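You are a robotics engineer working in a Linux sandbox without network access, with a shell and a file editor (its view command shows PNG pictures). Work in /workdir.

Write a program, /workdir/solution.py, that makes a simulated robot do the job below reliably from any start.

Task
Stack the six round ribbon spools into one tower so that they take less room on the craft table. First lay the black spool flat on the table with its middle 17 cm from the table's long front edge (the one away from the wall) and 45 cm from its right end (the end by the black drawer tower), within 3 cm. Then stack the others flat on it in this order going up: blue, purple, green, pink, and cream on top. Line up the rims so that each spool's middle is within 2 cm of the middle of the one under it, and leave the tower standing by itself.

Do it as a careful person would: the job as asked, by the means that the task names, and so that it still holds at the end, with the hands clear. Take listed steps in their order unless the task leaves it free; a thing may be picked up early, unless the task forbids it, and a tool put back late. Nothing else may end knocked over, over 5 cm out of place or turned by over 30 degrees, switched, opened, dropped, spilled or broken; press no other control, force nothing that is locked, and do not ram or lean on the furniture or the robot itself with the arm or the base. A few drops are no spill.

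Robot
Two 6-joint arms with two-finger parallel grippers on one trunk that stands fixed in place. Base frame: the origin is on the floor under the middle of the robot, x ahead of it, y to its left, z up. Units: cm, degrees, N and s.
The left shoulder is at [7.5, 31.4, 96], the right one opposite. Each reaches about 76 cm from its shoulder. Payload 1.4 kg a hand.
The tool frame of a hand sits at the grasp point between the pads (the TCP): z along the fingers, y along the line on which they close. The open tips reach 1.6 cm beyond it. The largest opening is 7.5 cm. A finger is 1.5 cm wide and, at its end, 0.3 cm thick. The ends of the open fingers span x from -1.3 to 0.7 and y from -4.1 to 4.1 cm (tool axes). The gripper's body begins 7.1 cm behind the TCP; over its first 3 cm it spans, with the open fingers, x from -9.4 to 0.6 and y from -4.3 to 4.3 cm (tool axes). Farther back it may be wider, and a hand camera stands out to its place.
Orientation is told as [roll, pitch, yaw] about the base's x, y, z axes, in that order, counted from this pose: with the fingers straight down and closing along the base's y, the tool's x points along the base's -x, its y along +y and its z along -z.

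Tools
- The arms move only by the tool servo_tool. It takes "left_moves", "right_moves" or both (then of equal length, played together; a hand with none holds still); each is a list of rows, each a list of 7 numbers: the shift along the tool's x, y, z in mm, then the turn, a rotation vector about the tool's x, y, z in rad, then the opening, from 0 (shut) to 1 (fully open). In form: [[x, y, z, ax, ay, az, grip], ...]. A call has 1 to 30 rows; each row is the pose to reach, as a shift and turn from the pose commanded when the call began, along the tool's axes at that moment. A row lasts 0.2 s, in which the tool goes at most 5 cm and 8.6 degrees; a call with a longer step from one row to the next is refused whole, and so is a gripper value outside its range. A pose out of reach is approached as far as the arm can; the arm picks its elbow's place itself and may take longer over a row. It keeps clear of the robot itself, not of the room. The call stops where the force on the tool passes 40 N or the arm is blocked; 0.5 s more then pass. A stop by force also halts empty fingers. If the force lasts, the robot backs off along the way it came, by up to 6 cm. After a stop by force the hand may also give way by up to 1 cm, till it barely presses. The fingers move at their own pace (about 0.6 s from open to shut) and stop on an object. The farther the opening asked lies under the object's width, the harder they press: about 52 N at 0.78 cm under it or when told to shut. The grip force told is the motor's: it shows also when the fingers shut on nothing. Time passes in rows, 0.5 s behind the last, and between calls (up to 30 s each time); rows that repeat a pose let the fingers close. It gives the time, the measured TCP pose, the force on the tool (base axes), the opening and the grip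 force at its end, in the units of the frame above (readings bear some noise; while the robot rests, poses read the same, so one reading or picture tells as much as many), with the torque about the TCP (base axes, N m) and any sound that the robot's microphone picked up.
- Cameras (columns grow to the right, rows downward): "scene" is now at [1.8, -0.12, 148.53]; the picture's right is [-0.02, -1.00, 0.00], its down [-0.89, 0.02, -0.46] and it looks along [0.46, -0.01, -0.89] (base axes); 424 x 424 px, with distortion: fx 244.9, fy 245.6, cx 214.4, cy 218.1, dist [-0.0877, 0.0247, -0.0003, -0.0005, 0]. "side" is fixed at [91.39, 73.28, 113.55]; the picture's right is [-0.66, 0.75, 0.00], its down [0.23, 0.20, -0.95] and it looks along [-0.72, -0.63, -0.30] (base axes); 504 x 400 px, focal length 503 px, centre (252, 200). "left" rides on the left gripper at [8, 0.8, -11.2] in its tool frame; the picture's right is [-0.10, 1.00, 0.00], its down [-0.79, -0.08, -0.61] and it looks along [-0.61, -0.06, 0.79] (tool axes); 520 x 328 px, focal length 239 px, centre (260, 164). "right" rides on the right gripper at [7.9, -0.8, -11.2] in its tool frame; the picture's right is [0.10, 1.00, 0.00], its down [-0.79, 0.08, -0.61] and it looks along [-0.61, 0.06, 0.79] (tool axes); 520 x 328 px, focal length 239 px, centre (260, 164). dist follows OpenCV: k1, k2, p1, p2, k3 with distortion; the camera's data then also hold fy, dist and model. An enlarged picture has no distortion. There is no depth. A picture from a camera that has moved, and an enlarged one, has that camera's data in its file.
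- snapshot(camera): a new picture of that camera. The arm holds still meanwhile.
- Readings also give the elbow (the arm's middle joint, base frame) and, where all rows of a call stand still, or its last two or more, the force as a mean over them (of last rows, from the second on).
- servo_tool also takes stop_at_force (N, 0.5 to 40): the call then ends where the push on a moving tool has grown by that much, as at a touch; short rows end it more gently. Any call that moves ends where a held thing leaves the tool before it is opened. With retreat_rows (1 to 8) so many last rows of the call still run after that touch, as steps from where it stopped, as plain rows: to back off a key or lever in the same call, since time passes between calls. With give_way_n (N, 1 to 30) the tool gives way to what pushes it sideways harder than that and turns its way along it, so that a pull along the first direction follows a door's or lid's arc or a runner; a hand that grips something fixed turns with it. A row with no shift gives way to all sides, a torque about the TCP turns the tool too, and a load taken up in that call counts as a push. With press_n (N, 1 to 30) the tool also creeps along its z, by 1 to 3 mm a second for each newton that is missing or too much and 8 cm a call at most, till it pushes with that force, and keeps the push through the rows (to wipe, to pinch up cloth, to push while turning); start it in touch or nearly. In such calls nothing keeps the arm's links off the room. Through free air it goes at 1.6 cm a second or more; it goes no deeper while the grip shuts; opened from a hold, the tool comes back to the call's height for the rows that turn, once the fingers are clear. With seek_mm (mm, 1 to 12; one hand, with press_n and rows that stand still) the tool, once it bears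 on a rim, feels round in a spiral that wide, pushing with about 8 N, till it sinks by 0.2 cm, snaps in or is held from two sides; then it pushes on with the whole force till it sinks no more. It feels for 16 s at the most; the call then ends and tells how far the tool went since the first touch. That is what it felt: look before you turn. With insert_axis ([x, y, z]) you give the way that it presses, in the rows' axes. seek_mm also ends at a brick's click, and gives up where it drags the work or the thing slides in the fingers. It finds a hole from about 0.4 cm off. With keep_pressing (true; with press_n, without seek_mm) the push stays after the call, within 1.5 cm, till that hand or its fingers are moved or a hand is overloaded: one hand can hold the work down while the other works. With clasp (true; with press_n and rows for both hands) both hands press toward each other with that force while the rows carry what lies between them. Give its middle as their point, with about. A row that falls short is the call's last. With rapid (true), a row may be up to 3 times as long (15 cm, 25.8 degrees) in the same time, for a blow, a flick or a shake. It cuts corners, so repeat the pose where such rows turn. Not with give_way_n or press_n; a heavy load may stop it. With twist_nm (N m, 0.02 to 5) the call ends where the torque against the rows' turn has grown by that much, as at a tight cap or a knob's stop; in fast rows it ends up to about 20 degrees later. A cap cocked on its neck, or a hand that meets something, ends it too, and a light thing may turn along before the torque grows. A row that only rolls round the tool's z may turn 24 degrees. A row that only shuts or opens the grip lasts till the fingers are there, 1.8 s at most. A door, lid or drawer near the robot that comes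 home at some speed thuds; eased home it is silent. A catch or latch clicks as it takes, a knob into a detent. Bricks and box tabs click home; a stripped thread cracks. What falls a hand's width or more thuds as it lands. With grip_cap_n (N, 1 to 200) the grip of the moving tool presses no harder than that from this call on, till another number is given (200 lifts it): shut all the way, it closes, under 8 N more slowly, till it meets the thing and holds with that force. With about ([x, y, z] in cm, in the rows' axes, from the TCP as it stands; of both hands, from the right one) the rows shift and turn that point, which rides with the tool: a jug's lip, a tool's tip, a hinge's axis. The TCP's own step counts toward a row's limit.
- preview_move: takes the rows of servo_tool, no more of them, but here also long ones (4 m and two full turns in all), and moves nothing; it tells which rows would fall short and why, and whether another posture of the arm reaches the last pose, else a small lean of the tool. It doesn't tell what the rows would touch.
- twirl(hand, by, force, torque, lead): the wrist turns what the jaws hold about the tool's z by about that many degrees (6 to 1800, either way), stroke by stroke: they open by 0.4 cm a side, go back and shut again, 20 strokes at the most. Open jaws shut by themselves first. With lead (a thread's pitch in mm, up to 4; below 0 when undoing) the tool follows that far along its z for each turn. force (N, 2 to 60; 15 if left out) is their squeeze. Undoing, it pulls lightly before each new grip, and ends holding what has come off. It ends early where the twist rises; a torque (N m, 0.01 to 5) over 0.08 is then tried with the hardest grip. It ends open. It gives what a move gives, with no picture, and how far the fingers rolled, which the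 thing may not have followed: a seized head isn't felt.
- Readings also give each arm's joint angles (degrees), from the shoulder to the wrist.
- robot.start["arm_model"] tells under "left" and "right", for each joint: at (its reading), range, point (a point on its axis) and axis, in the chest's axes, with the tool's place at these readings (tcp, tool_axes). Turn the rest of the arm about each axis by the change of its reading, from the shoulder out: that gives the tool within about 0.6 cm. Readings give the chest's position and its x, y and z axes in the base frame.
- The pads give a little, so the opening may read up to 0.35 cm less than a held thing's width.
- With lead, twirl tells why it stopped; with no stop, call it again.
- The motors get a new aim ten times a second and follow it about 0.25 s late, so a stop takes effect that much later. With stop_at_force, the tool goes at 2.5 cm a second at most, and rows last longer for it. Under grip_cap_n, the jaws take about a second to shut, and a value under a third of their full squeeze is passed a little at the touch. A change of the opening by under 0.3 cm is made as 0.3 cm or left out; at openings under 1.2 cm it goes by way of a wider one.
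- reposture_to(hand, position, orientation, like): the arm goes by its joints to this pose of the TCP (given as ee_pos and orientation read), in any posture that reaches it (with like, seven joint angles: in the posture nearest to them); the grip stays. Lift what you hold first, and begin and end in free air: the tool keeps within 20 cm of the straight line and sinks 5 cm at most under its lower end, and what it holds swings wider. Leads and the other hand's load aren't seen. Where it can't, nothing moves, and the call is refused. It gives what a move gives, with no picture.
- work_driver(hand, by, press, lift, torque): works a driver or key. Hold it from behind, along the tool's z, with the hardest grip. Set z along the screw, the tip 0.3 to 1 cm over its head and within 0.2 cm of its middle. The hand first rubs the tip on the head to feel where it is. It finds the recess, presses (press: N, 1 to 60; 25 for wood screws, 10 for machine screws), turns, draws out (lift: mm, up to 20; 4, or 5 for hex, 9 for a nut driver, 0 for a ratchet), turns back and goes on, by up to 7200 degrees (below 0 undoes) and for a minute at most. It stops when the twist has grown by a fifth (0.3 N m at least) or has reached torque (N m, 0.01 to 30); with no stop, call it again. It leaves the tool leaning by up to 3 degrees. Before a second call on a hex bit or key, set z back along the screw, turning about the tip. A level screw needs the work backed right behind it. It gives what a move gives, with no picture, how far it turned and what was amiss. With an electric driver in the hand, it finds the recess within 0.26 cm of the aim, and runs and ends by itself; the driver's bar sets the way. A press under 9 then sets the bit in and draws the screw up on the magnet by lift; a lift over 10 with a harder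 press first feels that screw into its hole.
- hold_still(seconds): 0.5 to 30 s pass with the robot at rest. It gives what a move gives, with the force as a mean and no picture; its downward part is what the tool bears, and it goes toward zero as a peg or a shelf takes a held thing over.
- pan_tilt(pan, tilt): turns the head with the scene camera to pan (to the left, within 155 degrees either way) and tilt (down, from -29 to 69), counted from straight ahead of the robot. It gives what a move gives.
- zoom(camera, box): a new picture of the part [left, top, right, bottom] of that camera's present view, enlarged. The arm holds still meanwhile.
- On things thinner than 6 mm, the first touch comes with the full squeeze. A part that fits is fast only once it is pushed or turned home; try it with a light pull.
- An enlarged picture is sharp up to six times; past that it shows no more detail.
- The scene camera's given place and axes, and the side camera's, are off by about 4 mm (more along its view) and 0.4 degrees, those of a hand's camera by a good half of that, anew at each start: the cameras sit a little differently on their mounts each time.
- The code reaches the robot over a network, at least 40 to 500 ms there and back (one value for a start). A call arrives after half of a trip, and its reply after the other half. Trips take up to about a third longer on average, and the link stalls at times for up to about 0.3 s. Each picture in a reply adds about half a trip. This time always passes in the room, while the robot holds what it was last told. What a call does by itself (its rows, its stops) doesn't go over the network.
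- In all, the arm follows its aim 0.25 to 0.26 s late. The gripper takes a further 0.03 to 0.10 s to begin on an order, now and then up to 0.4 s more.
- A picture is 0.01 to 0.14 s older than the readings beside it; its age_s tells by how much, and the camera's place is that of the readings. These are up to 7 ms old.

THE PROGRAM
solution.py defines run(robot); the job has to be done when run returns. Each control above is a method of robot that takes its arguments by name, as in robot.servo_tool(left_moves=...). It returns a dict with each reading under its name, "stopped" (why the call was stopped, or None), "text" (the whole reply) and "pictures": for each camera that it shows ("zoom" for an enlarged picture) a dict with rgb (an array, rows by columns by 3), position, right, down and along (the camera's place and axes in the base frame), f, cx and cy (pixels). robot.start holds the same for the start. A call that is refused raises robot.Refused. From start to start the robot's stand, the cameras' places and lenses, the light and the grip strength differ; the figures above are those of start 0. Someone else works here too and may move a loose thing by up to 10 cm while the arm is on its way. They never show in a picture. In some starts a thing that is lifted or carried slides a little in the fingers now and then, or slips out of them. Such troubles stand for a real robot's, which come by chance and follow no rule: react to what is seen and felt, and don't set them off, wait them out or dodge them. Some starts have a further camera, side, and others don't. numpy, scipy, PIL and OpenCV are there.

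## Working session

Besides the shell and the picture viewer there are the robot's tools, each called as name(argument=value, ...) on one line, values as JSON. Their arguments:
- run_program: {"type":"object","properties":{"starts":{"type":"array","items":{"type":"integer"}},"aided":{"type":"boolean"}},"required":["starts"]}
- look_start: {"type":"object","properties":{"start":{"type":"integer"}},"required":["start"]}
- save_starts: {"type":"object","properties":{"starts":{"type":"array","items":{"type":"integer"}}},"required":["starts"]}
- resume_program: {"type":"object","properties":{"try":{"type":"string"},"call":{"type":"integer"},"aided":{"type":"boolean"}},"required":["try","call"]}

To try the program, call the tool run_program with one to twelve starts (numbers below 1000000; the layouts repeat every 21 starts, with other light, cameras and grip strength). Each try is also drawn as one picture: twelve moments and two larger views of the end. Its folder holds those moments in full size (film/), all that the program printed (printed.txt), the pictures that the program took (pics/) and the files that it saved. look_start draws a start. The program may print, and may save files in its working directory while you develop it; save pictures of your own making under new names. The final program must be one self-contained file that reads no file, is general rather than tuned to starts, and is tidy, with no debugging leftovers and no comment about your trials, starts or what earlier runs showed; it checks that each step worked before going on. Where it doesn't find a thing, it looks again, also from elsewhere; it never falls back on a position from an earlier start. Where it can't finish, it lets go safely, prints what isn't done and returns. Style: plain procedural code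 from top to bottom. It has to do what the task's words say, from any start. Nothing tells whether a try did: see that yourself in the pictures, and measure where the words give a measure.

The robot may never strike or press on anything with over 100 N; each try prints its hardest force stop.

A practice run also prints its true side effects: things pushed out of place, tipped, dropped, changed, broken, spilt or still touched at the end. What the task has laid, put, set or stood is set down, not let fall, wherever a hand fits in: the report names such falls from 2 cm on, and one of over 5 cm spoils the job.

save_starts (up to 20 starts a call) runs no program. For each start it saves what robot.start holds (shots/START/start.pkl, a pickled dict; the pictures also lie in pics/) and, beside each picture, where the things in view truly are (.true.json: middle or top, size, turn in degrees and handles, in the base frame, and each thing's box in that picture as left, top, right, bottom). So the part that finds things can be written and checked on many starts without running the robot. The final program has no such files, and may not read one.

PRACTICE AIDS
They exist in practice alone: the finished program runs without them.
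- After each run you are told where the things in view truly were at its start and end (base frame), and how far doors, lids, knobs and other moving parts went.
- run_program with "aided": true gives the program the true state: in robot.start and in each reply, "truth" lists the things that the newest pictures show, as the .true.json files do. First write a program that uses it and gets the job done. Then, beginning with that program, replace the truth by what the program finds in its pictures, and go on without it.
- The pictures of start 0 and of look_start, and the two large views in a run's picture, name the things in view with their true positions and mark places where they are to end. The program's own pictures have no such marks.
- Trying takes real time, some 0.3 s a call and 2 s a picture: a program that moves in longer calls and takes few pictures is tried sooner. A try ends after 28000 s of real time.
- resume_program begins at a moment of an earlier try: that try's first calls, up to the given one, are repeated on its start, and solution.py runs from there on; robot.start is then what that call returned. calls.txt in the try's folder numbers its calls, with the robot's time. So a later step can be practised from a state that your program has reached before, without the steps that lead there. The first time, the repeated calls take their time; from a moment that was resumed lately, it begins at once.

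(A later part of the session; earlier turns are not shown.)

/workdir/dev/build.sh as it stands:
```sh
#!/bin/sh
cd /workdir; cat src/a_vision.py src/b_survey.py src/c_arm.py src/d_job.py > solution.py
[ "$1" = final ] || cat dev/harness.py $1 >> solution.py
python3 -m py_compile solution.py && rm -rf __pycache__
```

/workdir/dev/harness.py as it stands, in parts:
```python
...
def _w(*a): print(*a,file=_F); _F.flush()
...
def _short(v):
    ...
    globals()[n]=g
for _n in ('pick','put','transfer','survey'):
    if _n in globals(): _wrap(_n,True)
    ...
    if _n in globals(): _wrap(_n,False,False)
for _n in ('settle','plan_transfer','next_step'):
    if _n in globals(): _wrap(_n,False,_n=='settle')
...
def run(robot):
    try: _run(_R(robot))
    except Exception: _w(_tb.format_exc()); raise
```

run_program(starts=[0,1,2,3,4,5], aided=true)

```text
start 0: the program crashed; ended at 9 s after 11 calls; force stops 0; side effects: none; picture: runs/007_start0/film.png
truly, at the start (base frame, cm): ribbon spool middle [52.0, 24.0, 75.9], turned -90.0 degrees; craft table front strip top [46.5, 55.0, 75.0], turned -90.0 degrees; ribbon spool middle [52.0, 0.0, 75.9], turned -90.0 degrees; ribbon spool middle [39.0, 12.0, 75.9], turned -90.0 degrees; ribbon spool middle [43.0, -12.0, 75.9], turned -90.0 degrees; ribbon spool middle [41.0, 0.0, 75.9], turned -90.0 degrees; ribbon spool middle [41.0, 24.0, 75.9], turned -90.0 degrees
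truly, at the end (base frame, cm): ribbon spool middle [52.0, 24.0, 75.9], turned -90.0 degrees; craft table front strip top [46.5, 55.0, 75.0], turned -90.0 degrees; ribbon spool middle [52.0, 0.0, 75.9], turned -90.0 degrees; ribbon spool middle [39.0, 12.0, 75.9], turned -90.0 degrees; ribbon spool middle [43.0, -12.0, 75.9], turned -90.0 degrees; ribbon spool middle [41.0, 0.0, 75.9], turned -90.0 degrees; ribbon spool middle [41.0, 24.0, 75.9], turned -90.0 degrees
Traceback (most recent call last):
  File "solution.py", line 768, in run
    try: _run(_R(robot))
         ~~~~^^^^^^^^^^^
  File "solution.py", line 712, in run
    plan = next_step(job)
  File "solution.py", line 756, in g
    r=f(*a,**k)
  File "solution.py", line 700, in next_step
    plan = plan_transfer(job, name, job["spools"][name], tops[-1] + THICK * UP)
  File "solution.py", line 757, in g
    _w(f'<{n}' if pre else f' {n}({s})','=',_short(r),*([np.degrees(Rotation.from_matrix(a[0][a[1]]['skew']).as_rotvec())] if n=='learn_skew' else []))
                                            ~~~~~~^^^
  File "solution.py", line 744, in _short
    if 'top' in v: return f"<top {v['top']} lean {lean(v['normal']):.1f}"+(f" q {v['quality']:.2f}" if 'quality' in v else '')+(f" tool {v['tool_top']} n {v['tool_normal']}" if 'tool_top' in v else '')+(f" col {v['colour']}" if 'colour' in v and _COL else '')+'>'
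                                                       ~^^^^^^^^^^
KeyError: 'normal'

start 1: the program crashed; ended at 8 s after 11 calls; force stops 0; side effects: none; picture: runs/007_start1/film.png
truly, at the start (base frame, cm): ribbon spool middle [47.0, 19.0, 75.9], turned -90.0 degrees; craft table front strip top [41.5, 50.0, 75.0], turned -90.0 degrees; ribbon spool middle [47.0, -5.0, 75.9], turned -90.0 degrees; ribbon spool middle [34.0, 7.0, 75.9], turned -90.0 degrees; ribbon spool middle [38.0, -17.0, 75.9], turned -90.0 degrees; ribbon spool middle [36.0, -5.0, 75.9], turned -90.0 degrees; ribbon spool middle [36.0, 19.0, 75.9], turned -90.0 degrees; rose picture panel middle [65.1, 60.0, 75.3], turned -165.0 degrees; bone folder middle [59.5, -8.3, 75.2], turned 82.0 degrees; card sheet middle [70.9, 56.1, 75.2], its own corners [[56.7, 66.8, 75.2], [57.2, 44.8, 75.2], [85.2, 45.4, 75.2], [84.7, 67.4, 75.2]], 100% lying open; paper glue bottle middle [63.0, 5.0, 80.6], turned 80.0 degrees; pencil middle [57.5, -27.0, 75.4], turned -87.0 degrees
truly, at the end (base frame, cm): ribbon spool middle [47.0, 19.0, 75.9], turned -90.0 degrees; craft table front strip top [41.5, 50.0, 75.0], turned -90.0 degrees; ribbon spool middle [47.0, -5.0, 75.9], turned -90.0 degrees; ribbon spool middle [34.0, 7.0, 75.9], turned -90.0 degrees; ribbon spool middle [38.0, -17.0, 75.9], turned -90.0 degrees; ribbon spool middle [36.0, -5.0, 75.9], turned -90.0 degrees; ribbon spool middle [36.0, 19.0, 75.9], turned -90.0 degrees; pencil middle [57.5, -27.0, 75.4], turned -87.0 degrees
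Traceback (most recent call last):
  File "solution.py", line 768, in run
    try: _run(_R(robot))
         ~~~~^^^^^^^^^^^
  File "solution.py", line 712, in run
    plan = next_step(job)
  File "solution.py", line 756, in g
    r=f(*a,**k)
  File "solution.py", line 700, in next_step
    plan = plan_transfer(job, name, job["spools"][name], tops[-1] + THICK * UP)
  File "solution.py", line 757, in g
    _w(f'<{n}' if pre else f' {n}({s})','=',_short(r),*([np.degrees(Rotation.from_matrix(a[0][a[1]]['skew']).as_rotvec())] if n=='learn_skew' else []))
                                            ~~~~~~^^^
  File "solution.py", line 744, in _short
    if 'top' in v: return f"<top {v['top']} lean {lean(v['normal']):.1f}"+(f" q {v['quality']:.2f}" if 'quality' in v else '')+(f" tool {v['tool_top']} n {v['tool_normal']}" if 'tool_top' in v else '')+(f" col {v['colour']}" if 'colour' in v and _COL else '')+'>'
                                                       ~^^^^^^^^^^
KeyError: 'normal'

start 2: the program crashed; ended at 10 s after 11 calls; force stops 0; side effects: none; picture: runs/007_start2/film.png
truly, at the start (base frame, cm): ribbon spool middle [52.0, 19.0, 75.9], turned -90.0 degrees; craft table front strip top [46.5, 50.0, 75.0], turned -90.0 degrees; ribbon spool middle [52.0, -5.0, 75.9], turned -90.0 degrees; ribbon spool middle [39.0, 7.0, 75.9], turned -90.0 degrees; ribbon spool middle [43.0, -17.0, 75.9], turned -90.0 degrees; ribbon spool middle [41.0, -5.0, 75.9], turned -90.0 degrees; ribbon spool middle [41.0, 19.0, 75.9], turned -90.0 degrees; bone folder middle [64.5, -8.3, 75.2], turned 82.0 degrees; pencil middle [62.5, -27.0, 75.4], turned -87.0 degrees
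truly, at the end (base frame, cm): ribbon spool middle [52.0, 19.0, 75.9], turned -90.0 degrees; craft table front strip top [46.5, 50.0, 75.0], turned -90.0 degrees; ribbon spool middle [52.0, -5.0, 75.9], turned -90.0 degrees; ribbon spool middle [39.0, 7.0, 75.9], turned -90.0 degrees; ribbon spool middle [43.0, -17.0, 75.9], turned -90.0 degrees; ribbon spool middle [41.0, -5.0, 75.9], turned -90.0 degrees; ribbon spool middle [41.0, 19.0, 75.9], turned -90.0 degrees
Traceback (most recent call last):
  File "solution.py", line 768, in run
    try: _run(_R(robot))
         ~~~~^^^^^^^^^^^
  File "solution.py", line 712, in run
    plan = next_step(job)
  File "solution.py", line 756, in g
    r=f(*a,**k)
  File "solution.py", line 700, in next_step
    plan = plan_transfer(job, name, job["spools"][name], tops[-1] + THICK * UP)
  File "solution.py", line 757, in g
    _w(f'<{n}' if pre else f' {n}({s})','=',_short(r),*([np.degrees(Rotation.from_matrix(a[0][a[1]]['skew']).as_rotvec())] if n=='learn_skew' else []))
                                            ~~~~~~^^^
  File "solution.py", line 744, in _short
    if 'top' in v: return f"<top {v['top']} lean {lean(v['normal']):.1f}"+(f" q {v['quality']:.2f}" if 'quality' in v else '')+(f" tool {v['tool_top']} n {v['tool_normal']}" if 'tool_top' in v else '')+(f" col {v['colour']}" if 'colour' in v and _COL else '')+'>'
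                                                       ~^^^^^^^^^^
KeyError: 'normal'

start 3: the program crashed; ended at 16 s after 11 calls; force stops 0; side effects: none; picture: runs/007_start3/film.png
truly, at the start (base frame, cm): ribbon spool middle [52.0, 24.0, 75.9], turned -90.0 degrees; craft table front strip top [46.5, 55.0, 75.0], turned -90.0 degrees; ribbon spool middle [52.0, 0.0, 75.9], turned -90.0 degrees; ribbon spool middle [39.0, 12.0, 75.9], turned -90.0 degrees; ribbon spool middle [43.0, -12.0, 75.9], turned -90.0 degrees; ribbon spool middle [41.0, 0.0, 75.9], turned -90.0 degrees; ribbon spool middle [41.0, 24.0, 75.9], turned -90.0 degrees; pencil middle [62.5, -22.0, 75.4], turned -87.0 degrees; bone folder middle [64.5, -3.3, 75.2], turned 82.0 degrees; paper glue bottle middle [68.0, 10.0, 80.6], turned 80.0 degrees
truly, at the end (base frame, cm): ribbon spool middle [52.0, 24.0, 75.9], turned -90.0 degrees; craft table front strip top [46.5, 55.0, 75.0], turned -90.0 degrees; ribbon spool middle [52.0, 0.0, 75.9], turned -90.0 degrees; ribbon spool middle [39.0, 12.0, 75.9], turned -90.0 degrees; ribbon spool middle [43.0, -12.0, 75.9], turned -90.0 degrees; ribbon spool middle [41.0, 0.0, 75.9], turned -90.0 degrees; ribbon spool middle [41.0, 24.0, 75.9], turned -90.0 degrees
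Traceback (most recent call last):
  File "solution.py", line 768, in run
    try: _run(_R(robot))
         ~~~~^^^^^^^^^^^
  File "solution.py", line 712, in run
    plan = next_step(job)
  File "solution.py", line 756, in g
    r=f(*a,**k)
  File "solution.py", line 700, in next_step
    plan = plan_transfer(job, name, job["spools"][name], tops[-1] + THICK * UP)
  File "solution.py", line 757, in g
    _w(f'<{n}' if pre else f' {n}({s})','=',_short(r),*([np.degrees(Rotation.from_matrix(a[0][a[1]]['skew']).as_rotvec())] if n=='learn_skew' else []))
                                            ~~~~~~^^^
  File "solution.py", line 744, in _short
    if 'top' in v: return f"<top {v['top']} lean {lean(v['normal']):.1f}"+(f" q {v['quality']:.2f}" if 'quality' in v else '')+(f" tool {v['tool_top']} n {v['tool_normal']}" if 'tool_top' in v else '')+(f" col {v['colour']}" if 'colour' in v and _COL else '')+'>'
                                                       ~^^^^^^^^^^
KeyError: 'normal'

start 4: the program crashed; ended at 12 s after 11 calls; force stops 0; side effects: none; picture: runs/007_start4/film.png
truly, at the start (base frame, cm): ribbon spool middle [47.0, 19.0, 75.9], turned -90.0 degrees; craft table front strip top [41.5, 50.0, 75.0], turned -90.0 degrees; ribbon spool middle [47.0, -5.0, 75.9], turned -90.0 degrees; ribbon spool middle [34.0, 7.0, 75.9], turned -90.0 degrees; ribbon spool middle [38.0, -17.0, 75.9], turned -90.0 degrees; ribbon spool middle [36.0, -5.0, 75.9], turned -90.0 degrees; ribbon spool middle [36.0, 19.0, 75.9], turned -90.0 degrees; paper glue bottle middle [63.0, 5.0, 80.6], turned 80.0 degrees; bone folder middle [59.5, -8.3, 75.2], turned 82.0 degrees; pencil middle [57.5, -27.0, 75.4], turned -87.0 degrees; ivory paper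 rosebud middle [70.6, 32.4, 75.7], turned -12.0 degrees; tacky glue bottle middle [72.0, 7.0, 81.5], turned 85.0 degrees; small pale pink paper rose middle [71.6, 29.9, 75.9], turned 89.0 degrees
truly, at the end (base frame, cm): ribbon spool middle [47.0, 19.0, 75.9], turned -90.0 degrees; craft table front strip top [41.5, 50.0, 75.0], turned -90.0 degrees; ribbon spool middle [47.0, -5.0, 75.9], turned -90.0 degrees; ribbon spool middle [34.0, 7.0, 75.9], turned -90.0 degrees; ribbon spool middle [38.0, -17.0, 75.9], turned -90.0 degrees; ribbon spool middle [36.0, -5.0, 75.9], turned -90.0 degrees; ribbon spool middle [36.0, 19.0, 75.9], turned -90.0 degrees; pencil middle [57.5, -27.0, 75.4], turned -87.0 degrees
Traceback (most recent call last):
  File "solution.py", line 768, in run
    try: _run(_R(robot))
         ~~~~^^^^^^^^^^^
  File "solution.py", line 712, in run
    plan = next_step(job)
  File "solution.py", line 756, in g
    r=f(*a,**k)
  File "solution.py", line 700, in next_step
    plan = plan_transfer(job, name, job["spools"][name], tops[-1] + THICK * UP)
  File "solution.py", line 757, in g
    _w(f'<{n}' if pre else f' {n}({s})','=',_short(r),*([np.degrees(Rotation.from_matrix(a[0][a[1]]['skew']).as_rotvec())] if n=='learn_skew' else []))
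                                            ~~~~~~^^^
  File "solution.py", line 744, in _short
    if 'top' in v: return f"<top {v['top']} lean {lean(v['normal']):.1f}"+(f" q {v['quality']:.2f}" if 'quality' in v else '')+(f" tool {v['tool_top']} n {v['tool_normal']}" if 'tool_top' in v else '')+(f" col {v['colour']}" if 'colour' in v and _COL else '')+'>'
                                                       ~^^^^^^^^^^
KeyError: 'normal'

start 5: the program crashed; ended at 11 s after 11 calls; force stops 0; side effects: none; picture: runs/007_start5/film.png
truly, at the start (base frame, cm): ribbon spool middle [52.0, 19.0, 75.9], turned -90.0 degrees; craft table front strip top [46.5, 50.0, 75.0], turned -90.0 degrees; ribbon spool middle [52.0, -5.0, 75.9], turned -90.0 degrees; ribbon spool middle [39.0, 7.0, 75.9], turned -90.0 degrees; ribbon spool middle [43.0, -17.0, 75.9], turned -90.0 degrees; ribbon spool middle [41.0, -5.0, 75.9], turned -90.0 degrees; ribbon spool middle [41.0, 19.0, 75.9], turned -90.0 degrees; bone folder middle [64.5, -8.3, 75.2], turned 82.0 degrees; pencil middle [62.5, -27.0, 75.4], turned -87.0 degrees; paper glue bottle middle [68.0, 5.0, 80.6], turned 80.0 degrees
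truly, at the end (base frame, cm): ribbon spool middle [52.0, 19.0, 75.9], turned -90.0 degrees; craft table front strip top [46.5, 50.0, 75.0], turned -90.0 degrees; ribbon spool middle [52.0, -5.0, 75.9], turned -90.0 degrees; ribbon spool middle [39.0, 7.0, 75.9], turned -90.0 degrees; ribbon spool middle [43.0, -17.0, 75.9], turned -90.0 degrees; ribbon spool middle [41.0, -5.0, 75.9], turned -90.0 degrees; ribbon spool middle [41.0, 19.0, 75.9], turned -90.0 degrees
Traceback (most recent call last):
  File "solution.py", line 768, in run
    try: _run(_R(robot))
         ~~~~^^^^^^^^^^^
  File "solution.py", line 712, in run
    plan = next_step(job)
  File "solution.py", line 756, in g
    r=f(*a,**k)
  File "solution.py", line 700, in next_step
    plan = plan_transfer(job, name, job["spools"][name], tops[-1] + THICK * UP)
  File "solution.py", line 757, in g
    _w(f'<{n}' if pre else f' {n}({s})','=',_short(r),*([np.degrees(Rotation.from_matrix(a[0][a[1]]['skew']).as_rotvec())] if n=='learn_skew' else []))
                                            ~~~~~~^^^
  File "solution.py", line 744, in _short
    if 'top' in v: return f"<top {v['top']} lean {lean(v['normal']):.1f}"+(f" q {v['quality']:.2f}" if 'quality' in v else '')+(f" tool {v['tool_top']} n {v['tool_normal']}" if 'tool_top' in v else '')+(f" col {v['colour']}" if 'colour' in v and _COL else '')+'>'
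                                                       ~^^^^^^^^^^
KeyError: 'normal'
```

```bash
cd /workdir; python3 - <<'E'
p='/workdir/dev/harness.py'; s=open(p).read()
s=s.replace("if 'top' in v: return","if 'normal' in v: return")
s=s.replace("except Exception: _w(_tb.format_exc()); raise","except Exception as e: _w(_tb.format_exc()); print('CRASH',repr(e))")
s=s.replace("for _n in ('pick','put','transfer','survey'):","for _n in ('pick','put','survey'):")
s=s.replace("('settle','plan_transfer','next_step')","('settle','next_step')")
s=s.replace("""        r=f(*a,**k)
        _w(f'<{n}'""","""        r=f(*a,**k)
        if n=='survey': r2=a[0]['spools']; _w('<survey',r,_short(r2),a[0]['table']); return r
        _w(f'<{n}'""")
open(p,'w').write(s)
E
dev/build.sh
```

```text
(no output)
```

run_program(starts=[0], aided=true)

```text
start 0: the program ran to its end; ended at 208 s after 178 calls; force stops 0; side effects: none; picture: runs/008_start0/film.png
truly, at the start (base frame, cm): ribbon spool middle [52.0, 24.0, 75.9], turned -90.0 degrees; craft table front strip top [46.5, 55.0, 75.0], turned -90.0 degrees; ribbon spool middle [52.0, 0.0, 75.9], turned -90.0 degrees; ribbon spool middle [39.0, 12.0, 75.9], turned -90.0 degrees; ribbon spool middle [43.0, -12.0, 75.9], turned -90.0 degrees; ribbon spool middle [41.0, 0.0, 75.9], turned -90.0 degrees; ribbon spool middle [41.0, 24.0, 75.9], turned -90.0 degrees
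truly, at the end (base frame, cm): ribbon spool middle [49.9, 11.9, 75.9], turned -105.0 degrees; craft table front strip top [46.5, 55.0, 75.0], turned -90.0 degrees; ribbon spool middle [49.9, 11.9, 77.7], turned -78.0 degrees; ribbon spool middle [49.9, 12.1, 79.5], turned -78.0 degrees; ribbon spool middle [49.8, 12.3, 81.3], turned -64.0 degrees; ribbon spool middle [49.6, 12.6, 83.1], turned -74.0 degrees; ribbon spool middle [49.5, 12.6, 84.9], turned -113.0 degrees
```

```bash
cd /workdir; grep -v "truth\|fit_mount\|zoom" runs/008_start0/trace.txt | cut -c1-230 | sed -n 1,140p
```

```text
  #1 2.0 l n=7 last=[-6.35 -3.57  2.05] g=1.0 pos=[29.05, 46.07, 99.88] ori=[-0.4, -14.5, 34.9] F=[2.8, 3.4, 2.6] w=7.49 gf=0.0 q4=101.3  
  #2 4.9 r n=11 last=[ -2.95 -37.39   0.04] g=1.0 pos=[28.92, -45.99, 99.81] ori=[-0.4, -14.8, -35.1] F=[-2.0, 1.8, -1.9] w=7.49 gf=0.2 q4=102.0  
  #3 pan_tilt {'pan': -2, 'tilt': 58}
  #4 snapshot {'camera': 'scene'}
>survey()
 find_all_spools() = {pink:<top [41.05 -0.58 76.92] lean 0.9 q 0.92>, blue:<top [52.07 -0.61 77.01] lean 1.1 q 0.91>, cream:<top [41.07 23.55 76.91] lean 0.9 q 0.91>, purple:<top [38.97 11.47 76.91] lean 3.1 q 0.91>, green:<top [ 
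 close_look() = <top [40.86 -0.54 77.32] lean 0.5 q 0.99>
 close_look() = <top [51.82 -0.59 77.38] lean 0.1 q 0.99>
 close_look() = <top [41.05 23.57 76.98] lean 0.7 q 0.98>
 close_look() = <top [38.88 11.46 77.27] lean 0.3 q 0.99>
 close_look() = <top [ 42.85 -12.56  77.37] lean 0.5 q 0.97>
 close_look() = <top [52.17 23.57 76.89] lean 0.1 q 0.93>
 find_goal() = [49.92 11.34 75.  ]
<survey None {pink:<top [41.14 -0.54 76.8 ] lean 0.0 q 0.99>, blue:<top [52.23 -0.59 76.8 ] lean 0.0 q 0.99>, cream:<top [41.14 23.63 76.8 ] lean 0.0 q 0.98>, purple:<top [39.12 11.54 76.8 ] lean 0.0 q 0.99>, green:<top [ 43.17 -1
 next_step() = {name:black, top:[49.92 11.34 76.8 ], hand:left, tilt:24, pick_yaw:-7.88, put_yaw:-23.02, cost:3.42, under:None}
>pick({name:black, top:[49.92 11.34 76.8 ], hand:left, tilt:24, pick_yaw:-7.88, put_yaw:-23.02, cost:3.42, under:None})
  #12 12.9 l n=13 last=[  2.88 -26.9   15.81] g=1.0 pos=[45.71, 24.66, 84.42] ori=[0.5, -24.9, -7.3] F=[0.9, -0.3, 2.1] w=7.49 gf=0.0 q4=111.0  
 sight_spool() = <top [52.25 24.   76.92] lean 1.4 q 0.94 tool [-2.87  0.15  9.56] n [-0.41 -0.01 -0.91]>
 learn_skew() = None [ 0.91  0.86 -0.41]
  #14 15.1 l n=6 last=[-0.24  0.04  5.39] g=1.0 pos=[47.64, 24.55, 79.4] ori=[1.2, -24.1, -8.5] F=[-4.4, 0.8, 2.0] w=7.49 gf=0.1 q4=108.6  
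  #15 15.9 l n=1 last=[-0.6  -0.04  0.01] g=1.0 pos=[48.26, 24.47, 79.58] ori=[1.3, -24.9, -8.6] F=[-7.7, 0.2, 0.7] w=7.49 gf=0.1 q4=107.8  
 settle(left, [48.18 24.43 79.63], R, (0.50, 0.20, 0.40)) = True
 sight_spool() = <top [52.04 23.86 76.98] lean 0.4 q 0.91 tool [-2.35 -0.11  3.93] n [-0.42  0.   -0.91]>
 learn_skew() = None [ 1.11  0.9  -0.27]
  #17 17.4 l n=3 last=[ 0.35 -0.15  2.32] g=1.0 pos=[48.88, 24.29, 77.37] ori=[1.2, -24.5, -8.4] F=[-5.2, 0.6, 1.9] w=7.49 gf=0.0 q4=106.4  
 settle(left, [48.9  24.28 77.32], R, (0.40, 0.08, 0.20)) = True
 sight_spool() = <top [52.04 23.72 76.97] lean 0.5 q 0.92 tool [-2.79 -0.14  1.63] n [-0.41  0.   -0.91]>
 learn_skew() = None [ 1.28  0.75 -0.13]
  #19 18.9 l n=3 last=[-2.51 -0.14  1.33] g=1.0 pos=[51.9, 23.74, 77.32] ori=[1.1, -25.1, -8.0] F=[-5.1, 1.6, 0.7] w=7.49 gf=0.1 q4=97.6  
 settle(left, [51.67 23.76 77.2 ], R, (0.25, 0.15, 0.20)) = True
 sight_spool() = <top [52.   23.6  77.02] lean 0.4 q 0.92 tool [-0.02 -0.12  0.32] n [-0.42 -0.   -0.91]>
 learn_skew() = None [ 1.27  0.68 -0.14]
  #21 20.6 l n=2 last=[0. 0. 0.] g=0.0 pos=[51.92, 23.76, 77.34] ori=[1.3, -25.1, -8.1] F=[-3.7, 0.7, 1.0] w=7.02 gf=23.3 q4=97.6  
<pick = <top [52.   23.6  77.02] lean 0.3 q 0.92 tool [-0.02 -0.12  0.32] n [-0.42 -0.   -0.91]>
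>put({name:black, top:[49.92 11.34 76.8 ], hand:left, tilt:24, pick_yaw:-7.88, put_yaw:-23.02, cost:3.42, under:None}, <top [52.   23.6  77.02] lean 0.3 q 0.92 tool [-0.02 -0.12  0.32] n [-0.42 -0.   -0.91]>, [49.68 11.34 77.02])
  #22 23.4 l n=11 last=[ -1.29 -12.36  -4.4 ] g=0.0 pos=[49.52, 11.53, 81.6] ori=[1.0, -24.7, -22.8] F=[-2.9, 2.3, 0.8] w=7.02 gf=23.3 q4=91.1  
  #23 24.3 l n=1 last=[-0.07  0.01  0.02] g=0.0 pos=[49.78, 11.46, 81.64] ori=[1.1, -25.3, -23.0] F=[-0.6, 1.0, 0.3] w=7.02 gf=22.8 q4=91.0  
 settle(left, [49.59 11.51 81.61], R, (0.80, 0.80, 0.50)) = True
 sight_spool() = <top [49.89 11.36 81.29] lean 0.7 q 0.91 tool [-0.01 -0.    0.36] n [-0.4  -0.   -0.91]>
  #25 26.0 l n=4 last=[ 1.58 -0.2   2.88] g=0.0 pos=[49.64, 11.4, 78.54] ori=[1.1, -24.9, -23.1] F=[0.3, -0.2, 1.0] w=7.02 gf=23.7 q4=92.8  
 settle(left, [49.54 11.4  78.35], R, (0.20, 0.15, 0.40)) = True
 sight_spool() = <top [49.79 11.35 78.19] lean 0.5 q 0.87 tool [-0.02 -0.01  0.39] n [-0.4  -0.   -0.92]>
  #27 27.3 l n=2 last=[ 0.63 -0.05  1.1 ] g=0.0 pos=[49.62, 11.34, 77.51] ori=[1.2, -24.8, -23.2] F=[-1.0, 0.4, 2.1] w=7.02 gf=23.9 q4=93.3  
  #28 28.1 l n=1 last=[0.2  0.03 0.17] g=0.0 pos=[49.62, 11.34, 77.52] ori=[1.5, -24.6, -23.3] F=[-1.6, 1.2, 2.8] w=7.02 gf=23.7 q4=92.9  
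 settle(left, [49.52 11.41 77.27], R, (0.40, 0.30, 0.20)) = True
<put = True
  #29 29.6 l n=2 last=[0. 0. 0.] g=1.0 pos=[49.67, 11.4, 77.53] ori=[1.4, -24.7, -23.2] F=[0.6, 1.4, -0.1] w=7.49 gf=0.1 q4=92.9  
  #30 31.0 l n=4 last=[-0.05  0.09 -4.  ] g=1.0 pos=[48.06, 12.08, 79.83] ori=[1.4, -23.4, -23.2] F=[4.4, -2.0, -2.1] w=7.49 gf=0.1 q4=95.8  
  #31 34.4 l n=14 last=[ 20.33  24.41 -30.19] g=1.0 pos=[29.03, 46.06, 100.17] ori=[1.5, -16.2, 34.9] F=[-2.1, -2.9, -2.7] w=7.49 gf=0.1 q4=102.3  
>survey()
 find_all_spools() = {black:<top [49.94 11.3  76.94] lean 1.1 q 0.95>, cream:<top [41.16 23.58 76.78] lean 1.0 q 0.91>, pink:<top [41.05 -0.58 76.93] lean 1.0 q 0.91>, purple:<top [38.98 11.47 76.92] lean 3.1 q 0.91>, blue:<top [5
 close_look() = <top [49.8  11.35 77.22] lean 0.6 q 0.96>
<survey None {pink:<top [41.14 -0.54 76.8 ] lean 0.0 q 0.99>, blue:<top [52.23 -0.59 76.8 ] lean 0.0 q 0.99>, cream:<top [41.14 23.63 76.8 ] lean 0.0 q 0.98>, purple:<top [39.12 11.54 76.8 ] lean 0.0 q 0.99>, green:<top [ 43.17 -1
 next_step() = {name:blue, top:[50.08 11.41 78.6 ], hand:left, tilt:24, pick_yaw:-33.49, put_yaw:-22.86, cost:3.49, under:black}
>pick({name:blue, top:[50.08 11.41 78.6 ], hand:left, tilt:24, pick_yaw:-33.49, put_yaw:-22.86, cost:3.49, under:black})
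  #34 40.4 l n=19 last=[ 14.3  -45.46  11.48] g=1.0 pos=[46.34, 2.95, 85.02] ori=[1.1, -25.2, -33.1] F=[0.4, -1.1, 2.2] w=7.49 gf=0.1 q4=84.0  
 sight_spool() = <top [51.88 -0.54 77.39] lean 1.1 q 0.98 tool [-2.82  0.11  9.64] n [-0.4   0.01 -0.92]>
 learn_skew() = None [1.23 0.82 0.12]
  #36 42.6 l n=6 last=[-0.21  0.05  5.49] g=1.0 pos=[48.0, 1.81, 79.78] ori=[0.8, -24.6, -33.7] F=[-7.1, 4.6, 0.4] w=7.49 gf=0.0 q4=80.1  
  #37 43.4 l n=1 last=[-0.62  0.21 -0.11] g=1.0 pos=[48.48, 1.59, 80.1] ori=[0.4, -25.7, -33.4] F=[-2.2, 0.0, 0.8] w=7.49 gf=0.1 q4=79.6  
 settle(left, [48.54  1.7  80.14], R, (0.50, 0.20, 0.40)) = True
 sight_spool() = <top [51.93 -0.45 77.41] lean 0.6 q 0.95 tool [-2.53  0.28  4.09] n [-0.41 -0.   -0.91]>
 learn_skew() = None [ 0.85  0.86 -0.5 ]
  #39 44.9 l n=3 last=[0.29 0.24 2.51] g=1.0 pos=[49.35, 1.2, 77.97] ori=[0.6, -25.5, -33.7] F=[-7.9, 4.7, 1.1] w=7.49 gf=0.0 q4=76.7  
  #40 45.7 l n=1 last=[0.21 0.1  0.18] g=1.0 pos=[49.48, 1.32, 77.74] ori=[0.4, -25.4, -33.6] F=[-7.3, 3.2, 1.3] w=7.49 gf=0.1 q4=76.4  
 settle(left, [49.31  1.35 77.71], R, (0.40, 0.08, 0.20)) = True
 sight_spool() = <top [51.95 -0.46 77.34] lean 0.3 q 0.98 tool [-2.62 -0.13  1.59] n [-0.41 -0.   -0.91]>
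 learn_skew() = None [ 0.92  0.88 -0.3 ]
  #42 47.2 l n=3 last=[-2.33 -0.13  1.31] g=1.0 pos=[51.75, -0.34, 77.48] ori=[0.6, -25.3, -33.7] F=[-8.6, 6.4, 0.7] w=7.49 gf=0.1 q4=63.3  
 settle(left, [51.63 -0.26 77.56], R, (0.25, 0.15, 0.20)) = True
 sight_spool() = <top [51.79 -0.63 77.42] lean 0.3 q 0.95 tool [-0.18 -0.26  0.13] n [-0.41 -0.   -0.91]>
 learn_skew() = None [ 0.91  0.88 -0.23]
  #44 48.9 l n=2 last=[0. 0. 0.] g=0.0 pos=[51.77, -0.32, 77.5] ori=[0.6, -25.4, -33.7] F=[-4.5, 3.1, 1.6] w=6.79 gf=24.9 q4=63.3  
<pick = <top [51.79 -0.63 77.42] lean 0.3 q 0.95 tool [-0.18 -0.26  0.13] n [-0.41 -0.   -0.91]>
>put({name:blue, top:[50.08 11.41 78.6 ], hand:left, tilt:24, pick_yaw:-33.49, put_yaw:-22.86, cost:3.49, under:black}, <top [51.79 -0.63 77.42] lean 0.3 q 0.95 tool [-0.18 -0.26  0.13] n [-0.41 -0.   -0.91]>, [49.65 11.37 79.22])
  #45 52.0 l n=12 last=[ 5.09  8.85 -9.04] g=0.0 pos=[49.29, 11.78, 82.76] ori=[1.6, -23.6, -23.5] F=[8.7, -3.4, -1.7] w=6.79 gf=25.1 q4=89.5  
  #46 52.8 l n=1 last=[-0.57  0.04 -0.63] g=0.0 pos=[49.48, 11.79, 83.53] ori=[1.0, -25.0, -23.1] F=[4.2, -1.3, -1.0] w=6.79 gf=25.4 q4=90.4  
 settle(left, [49.54 11.69 83.57], R, (0.80, 0.80, 0.50)) = True
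 sight_spool() = <top [49.64 11.73 83.38] lean 1.0 q 0.80 tool [-0.15  0.    0.2 ] n [-0.39 -0.   -0.92]>
 sight_spool() = <top [49.87 11.61 77.29] lean 0.1 q 0.88 tool [ 2.1  -0.02  5.87] n [-0.41  0.   -0.91]>
  #48 54.5 l n=4 last=[ 1.2  -0.07  3.09] g=0.0 pos=[50.04, 11.48, 81.43] ori=[0.9, -25.7, -23.2] F=[-2.5, 0.3, 3.0] w=6.79 gf=25.7 q4=90.9  
  #49 55.6 l n=2 last=[0.9  0.03 0.91] g=0.0 pos=[49.55, 11.66, 79.95] ori=[1.0, -23.6, -23.2] F=[-5.6, 3.6, 0.7] w=6.79 gf=25.1 q4=90.8  
 settle(left, [49.67 11.69 80.22], R, (0.20, 0.15, 0.40)) = True
 sight_spool() = <top [49.78 11.61 79.76] lean 0.3 q 0.81 tool [-0.18 -0.    0.26] n [-0.39 -0.   -0.92]>
  #51 56.6 l n=1 last=[0.27 0.07 0.75] g=0.0 pos=[49.71, 11.64, 79.25] ori=[0.9, -23.7, -23.0] F=[-3.3, -0.6, 0.9] w=6.79 gf=25.0 q4=90.9  
 settle(left, [49.63 11.71 79.16], R, (0.40, 0.30, 0.20)) = True
<put = True
  #52 58.3 l n=2 last=[0. 0. 0.] g=1.0 pos=[49.7, 11.62, 79.29] ori=[0.9, -23.7, -23.0] F=[1.1, 0.0, 0.3] w=7.49 gf=0.0 q4=90.9  
  #53 60.0 l n=5 last=[-0.06  0.06 -4.  ] g=1.0 pos=[48.3, 12.36, 81.97] ori=[0.9, -23.3, -23.0] F=[4.8, -2.3, -3.0] w=7.49 gf=0.0 q4=93.7  
  #54 63.2 l n=13 last=[ 21.26  23.87 -28.41] g=1.0 pos=[28.79, 46.06, 100.41] ori=[0.8, -16.5, 35.3] F=[0.4, -1.0, 0.4] w=7.49 gf=0.1 q4=102.4  
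>survey()
 find_all_spools() = {pink:<top [41.05 -0.58 76.92] lean 0.9 q 0.92>, purple:<top [38.97 11.47 76.91] lean 3.1 q 0.90>, cream:<top [41.11 23.59 76.82] lean 1.1 q 0.89>, green:<top [ 42.96 -12.63  77.01] lean 2.1 q 0.86>, blue:<top
 close_look() = <top [49.78 11.4  79.03] lean 0.5 q 0.95>
 close_look() = None
<survey None {pink:<top [41.14 -0.54 76.8 ] lean 0.0 q 0.99>, cream:<top [41.14 23.63 76.8 ] lean 0.0 q 0.98>, purple:<top [39.12 11.54 76.8 ] lean 0.0 q 0.99>, green:<top [ 43.17 -12.66  76.8 ] lean 0.0 q 0.97>, black:<top [50.08
 next_step() = {name:purple, top:[50.07 11.47 80.4 ], hand:left, tilt:24, pick_yaw:-29.13, put_yaw:-22.80, cost:3.42, under:blue}
>pick({name:purple, top:[50.07 11.47 80.4 ], hand:left, tilt:24, pick_yaw:-29.13, put_yaw:-22.80, cost:3.42, under:blue})
  #58 68.0 l n=14 last=[ 18.54 -28.1   11.21] g=1.0 pos=[33.13, 14.67, 84.67] ori=[0.1, -25.3, -28.9] F=[-0.5, -0.3, 2.4] w=7.49 gf=0.0 q4=133.4  
 sight_spool() = <top [39.01 11.85 77.11] lean 0.4 q 0.98 tool [-2.84  0.5   9.54] n [-0.41 -0.01 -0.91]>
 learn_skew() = None [ 0.9   0.91 -0.18]
  #60 70.2 l n=6 last=[-0.25  0.39  5.38] g=1.0 pos=[34.93, 14.04, 79.51] ori=[0.8, -24.2, -29.4] F=[-3.4, 0.7, 2.4] w=7.49 gf=0.1 q4=132.7  
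  #61 71.0 l n=1 last=[-0.75  0.09 -0.1 ] g=1.0 pos=[35.68, 13.68, 79.92] ori=[0.8, -25.3, -29.4] F=[-3.5, 1.5, -0.2] w=7.49 gf=0.1 q4=131.6  
 settle(left, [35.53 13.8  79.91], R, (0.50, 0.20, 0.40)) = True
 sight_spool() = <top [39.06 11.81 77.11] lean 0.1 q 0.97 tool [-2.37  0.03  4.14] n [-0.41  0.   -0.91]>
 learn_skew() = None [ 0.93  0.87 -0.02]
  #63 72.6 l n=3 last=[ 0.44 -0.02  2.55] g=1.0 pos=[36.24, 13.47, 77.38] ori=[0.9, -25.0, -29.4] F=[-3.6, 1.0, 2.7] w=7.49 gf=0.0 q4=131.4  
  #64 73.5 l n=1 last=[-0.11 -0.08  0.  ] g=1.0 pos=[36.4, 13.32, 77.44] ori=[0.9, -25.2, -29.3] F=[-0.5, 0.9, 0.4] w=7.49 gf=0.0 q4=131.0  
 settle(left, [36.29 13.35 77.43], R, (0.40, 0.08, 0.20)) = True
 sight_spool() = <top [39.   11.71 77.1 ] lean 0.1 q 0.89 tool [-2.67 -0.13  1.51] n [-0.41  0.   -0.91]>
 learn_skew() = None [0.97 0.85 0.13]
  #66 75.0 l n=3 last=[-2.38 -0.16  1.25] g=1.0 pos=[38.87, 11.86, 77.34] ori=[1.0, -25.4, -29.2] F=[-2.5, 2.3, 0.7] w=7.49 gf=0.1 q4=123.7  
 settle(left, [38.67 11.89 77.32], R, (0.25, 0.15, 0.20)) = True
 sight_spool() = <top [39.   11.54 77.06] lean 1.1 q 0.78 tool [-0.14 -0.23  0.33] n [-0.4   0.   -0.92]>
 learn_skew() = None [0.97 1.01 0.25]
  #68 76.5 l n=2 last=[0. 0. 0.] g=0.0 pos=[38.87, 11.89, 77.35] ori=[1.0, -25.1, -29.0] F=[-3.6, 1.3, 0.6] w=6.9 gf=22.5 q4=123.4  
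<pick = <top [39.   11.54 77.06] lean 1.0 q 0.78 tool [-0.14 -0.23  0.33] n [-0.4   0.   -0.92]>
>put({name:purple, top:[50.07 11.47 80.4 ], hand:left, tilt:24, pick_yaw:-29.13, put_yaw:-22.80, cost:3.42, under:blue}, <top [39.   11.54 77.06] lean 1.0 q 0.78 tool [-0.14 -0.23  0.33] n [-0.4   0.   -0.92]>, [49.95 11.48 80.66]
  #69 80.0 l n=12 last=[-12.03   5.26  -2.95] g=0.0 pos=[49.65, 11.64, 85.18] ori=[1.0, -24.1, -22.9] F=[-5.0, 1.5, 0.1] w=6.79 gf=24.0 q4=86.3  
  #70 80.9 l n=1 last=[-0.08  0.19  0.01] g=0.0 pos=[49.7, 11.72, 85.19] ori=[1.0, -24.1, -22.8] F=[-3.3, 1.5, 0.3] w=6.79 gf=23.4 q4=86.3  
 settle(left, [49.8  11.79 85.2 ], R, (0.80, 0.80, 0.50)) = True
 sight_spool() = <top [49.97 11.65 84.99] lean 2.4 q 0.81 tool [-0.19  0.01  0.25] n [-0.43  0.   -0.9 ]>
 sight_spool() = <top [49.85 11.74 79.03] lean 0.3 q 0.77 tool [2.27 0.03 5.68] n [-0.39  0.   -0.92]>
  #72 82.8 l n=4 last=[1.45 0.02 2.88] g=0.0 pos=[49.89, 11.79, 82.39] ori=[1.1, -26.7, -22.5] F=[0.1, 0.9, 1.2] w=6.79 gf=23.2 q4=92.7  
  #73 83.7 l n=1 last=[ 0.45 -0.07  0.24] g=0.0 pos=[49.4, 11.95, 81.61] ori=[0.9, -26.2, -22.3] F=[-2.8, 1.9, -0.1] w=6.79 gf=23.1 q4=94.3  
  #74 84.5 l n=1 last=[-0.35 -0.03 -0.23] g=0.0 pos=[49.43, 11.9, 81.75] ori=[1.0, -26.3, -22.4] F=[-7.6, 2.8, -0.1] w=6.79 gf=23.3 q4=93.9  
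 settle(left, [49.59 11.84 81.97], R, (0.20, 0.15, 0.40)) = True
 sight_spool() = <top [49.85 11.79 81.47] lean 1.3 q 0.76 tool [-0.23  0.01  0.42] n [-0.4   0.   -0.91]>
  #76 85.6 l n=1 last=[0.27 0.   0.68] g=0.0 pos=[49.63, 11.84, 81.18] ori=[1.0, -25.1, -22.5] F=[-7.0, 3.7, 0.7] w=6.79 gf=23.8 q4=92.0  
 settle(left, [49.5  11.89 81.02], R, (0.40, 0.30, 0.20)) = True
<put = True
  #77 87.1 l n=2 last=[0. 0. 0.] g=1.0 pos=[49.62, 11.79, 81.22] ori=[1.0, -25.1, -22.5] F=[-0.7, -1.1, -0.4] w=7.49 gf=0.1 q4=92.0  
  #78 88.7 l n=5 last=[-0.07  0.07 -4.  ] g=1.0 pos=[48.37, 12.38, 84.27] ori=[0.9, -24.6, -22.5] F=[6.7, -3.0, -1.1] w=7.49 gf=0.0 q4=93.0  
  #79 91.8 l n=12 last=[ 21.42  24.07 -26.73] g=1.0 pos=[28.79, 46.02, 100.26] ori=[1.1, -16.4, 35.5] F=[-2.6, -3.6, -4.0] w=7.49 gf=0.0 q4=102.8  
>survey()
 find_all_spools() = {pink:<top [41.05 -0.58 76.92] lean 1.0 q 0.92>, cream:<top [41.11 23.59 76.82] lean 1.1 q 0.90>, green:<top [ 42.96 -12.62  77.  ] lean 2.2 q 0.86>, purple:<top [50.15 11.58 80.45] lean 0.6 q 0.77>, black:<to
 close_look() = <top [49.78 11.54 80.93] lean 0.5 q 0.85>
 close_look() = None
<survey None {pink:<top [41.14 -0.54 76.8 ] lean 0.0 q 0.99>, cream:<top [41.14 23.63 76.8 ] lean 0.0 q 0.98>, green:<top [ 43.17 -12.66  76.8 ] lean 0.0 q 0.97>, black:<top [50.08 11.41 76.8 ] lean 0.0 q 0.96>, blue:<top [50.07 1
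 next_step() = {name:green, top:[50.15 11.63 82.2 ], hand:left, tilt:28, pick_yaw:-48.93, put_yaw:-22.59, cost:3.60, under:purple}
>pick({name:green, top:[50.15 11.63 82.2 ], hand:left, tilt:28, pick_yaw:-48.93, put_yaw:-22.59, cost:3.60, under:purple})
```

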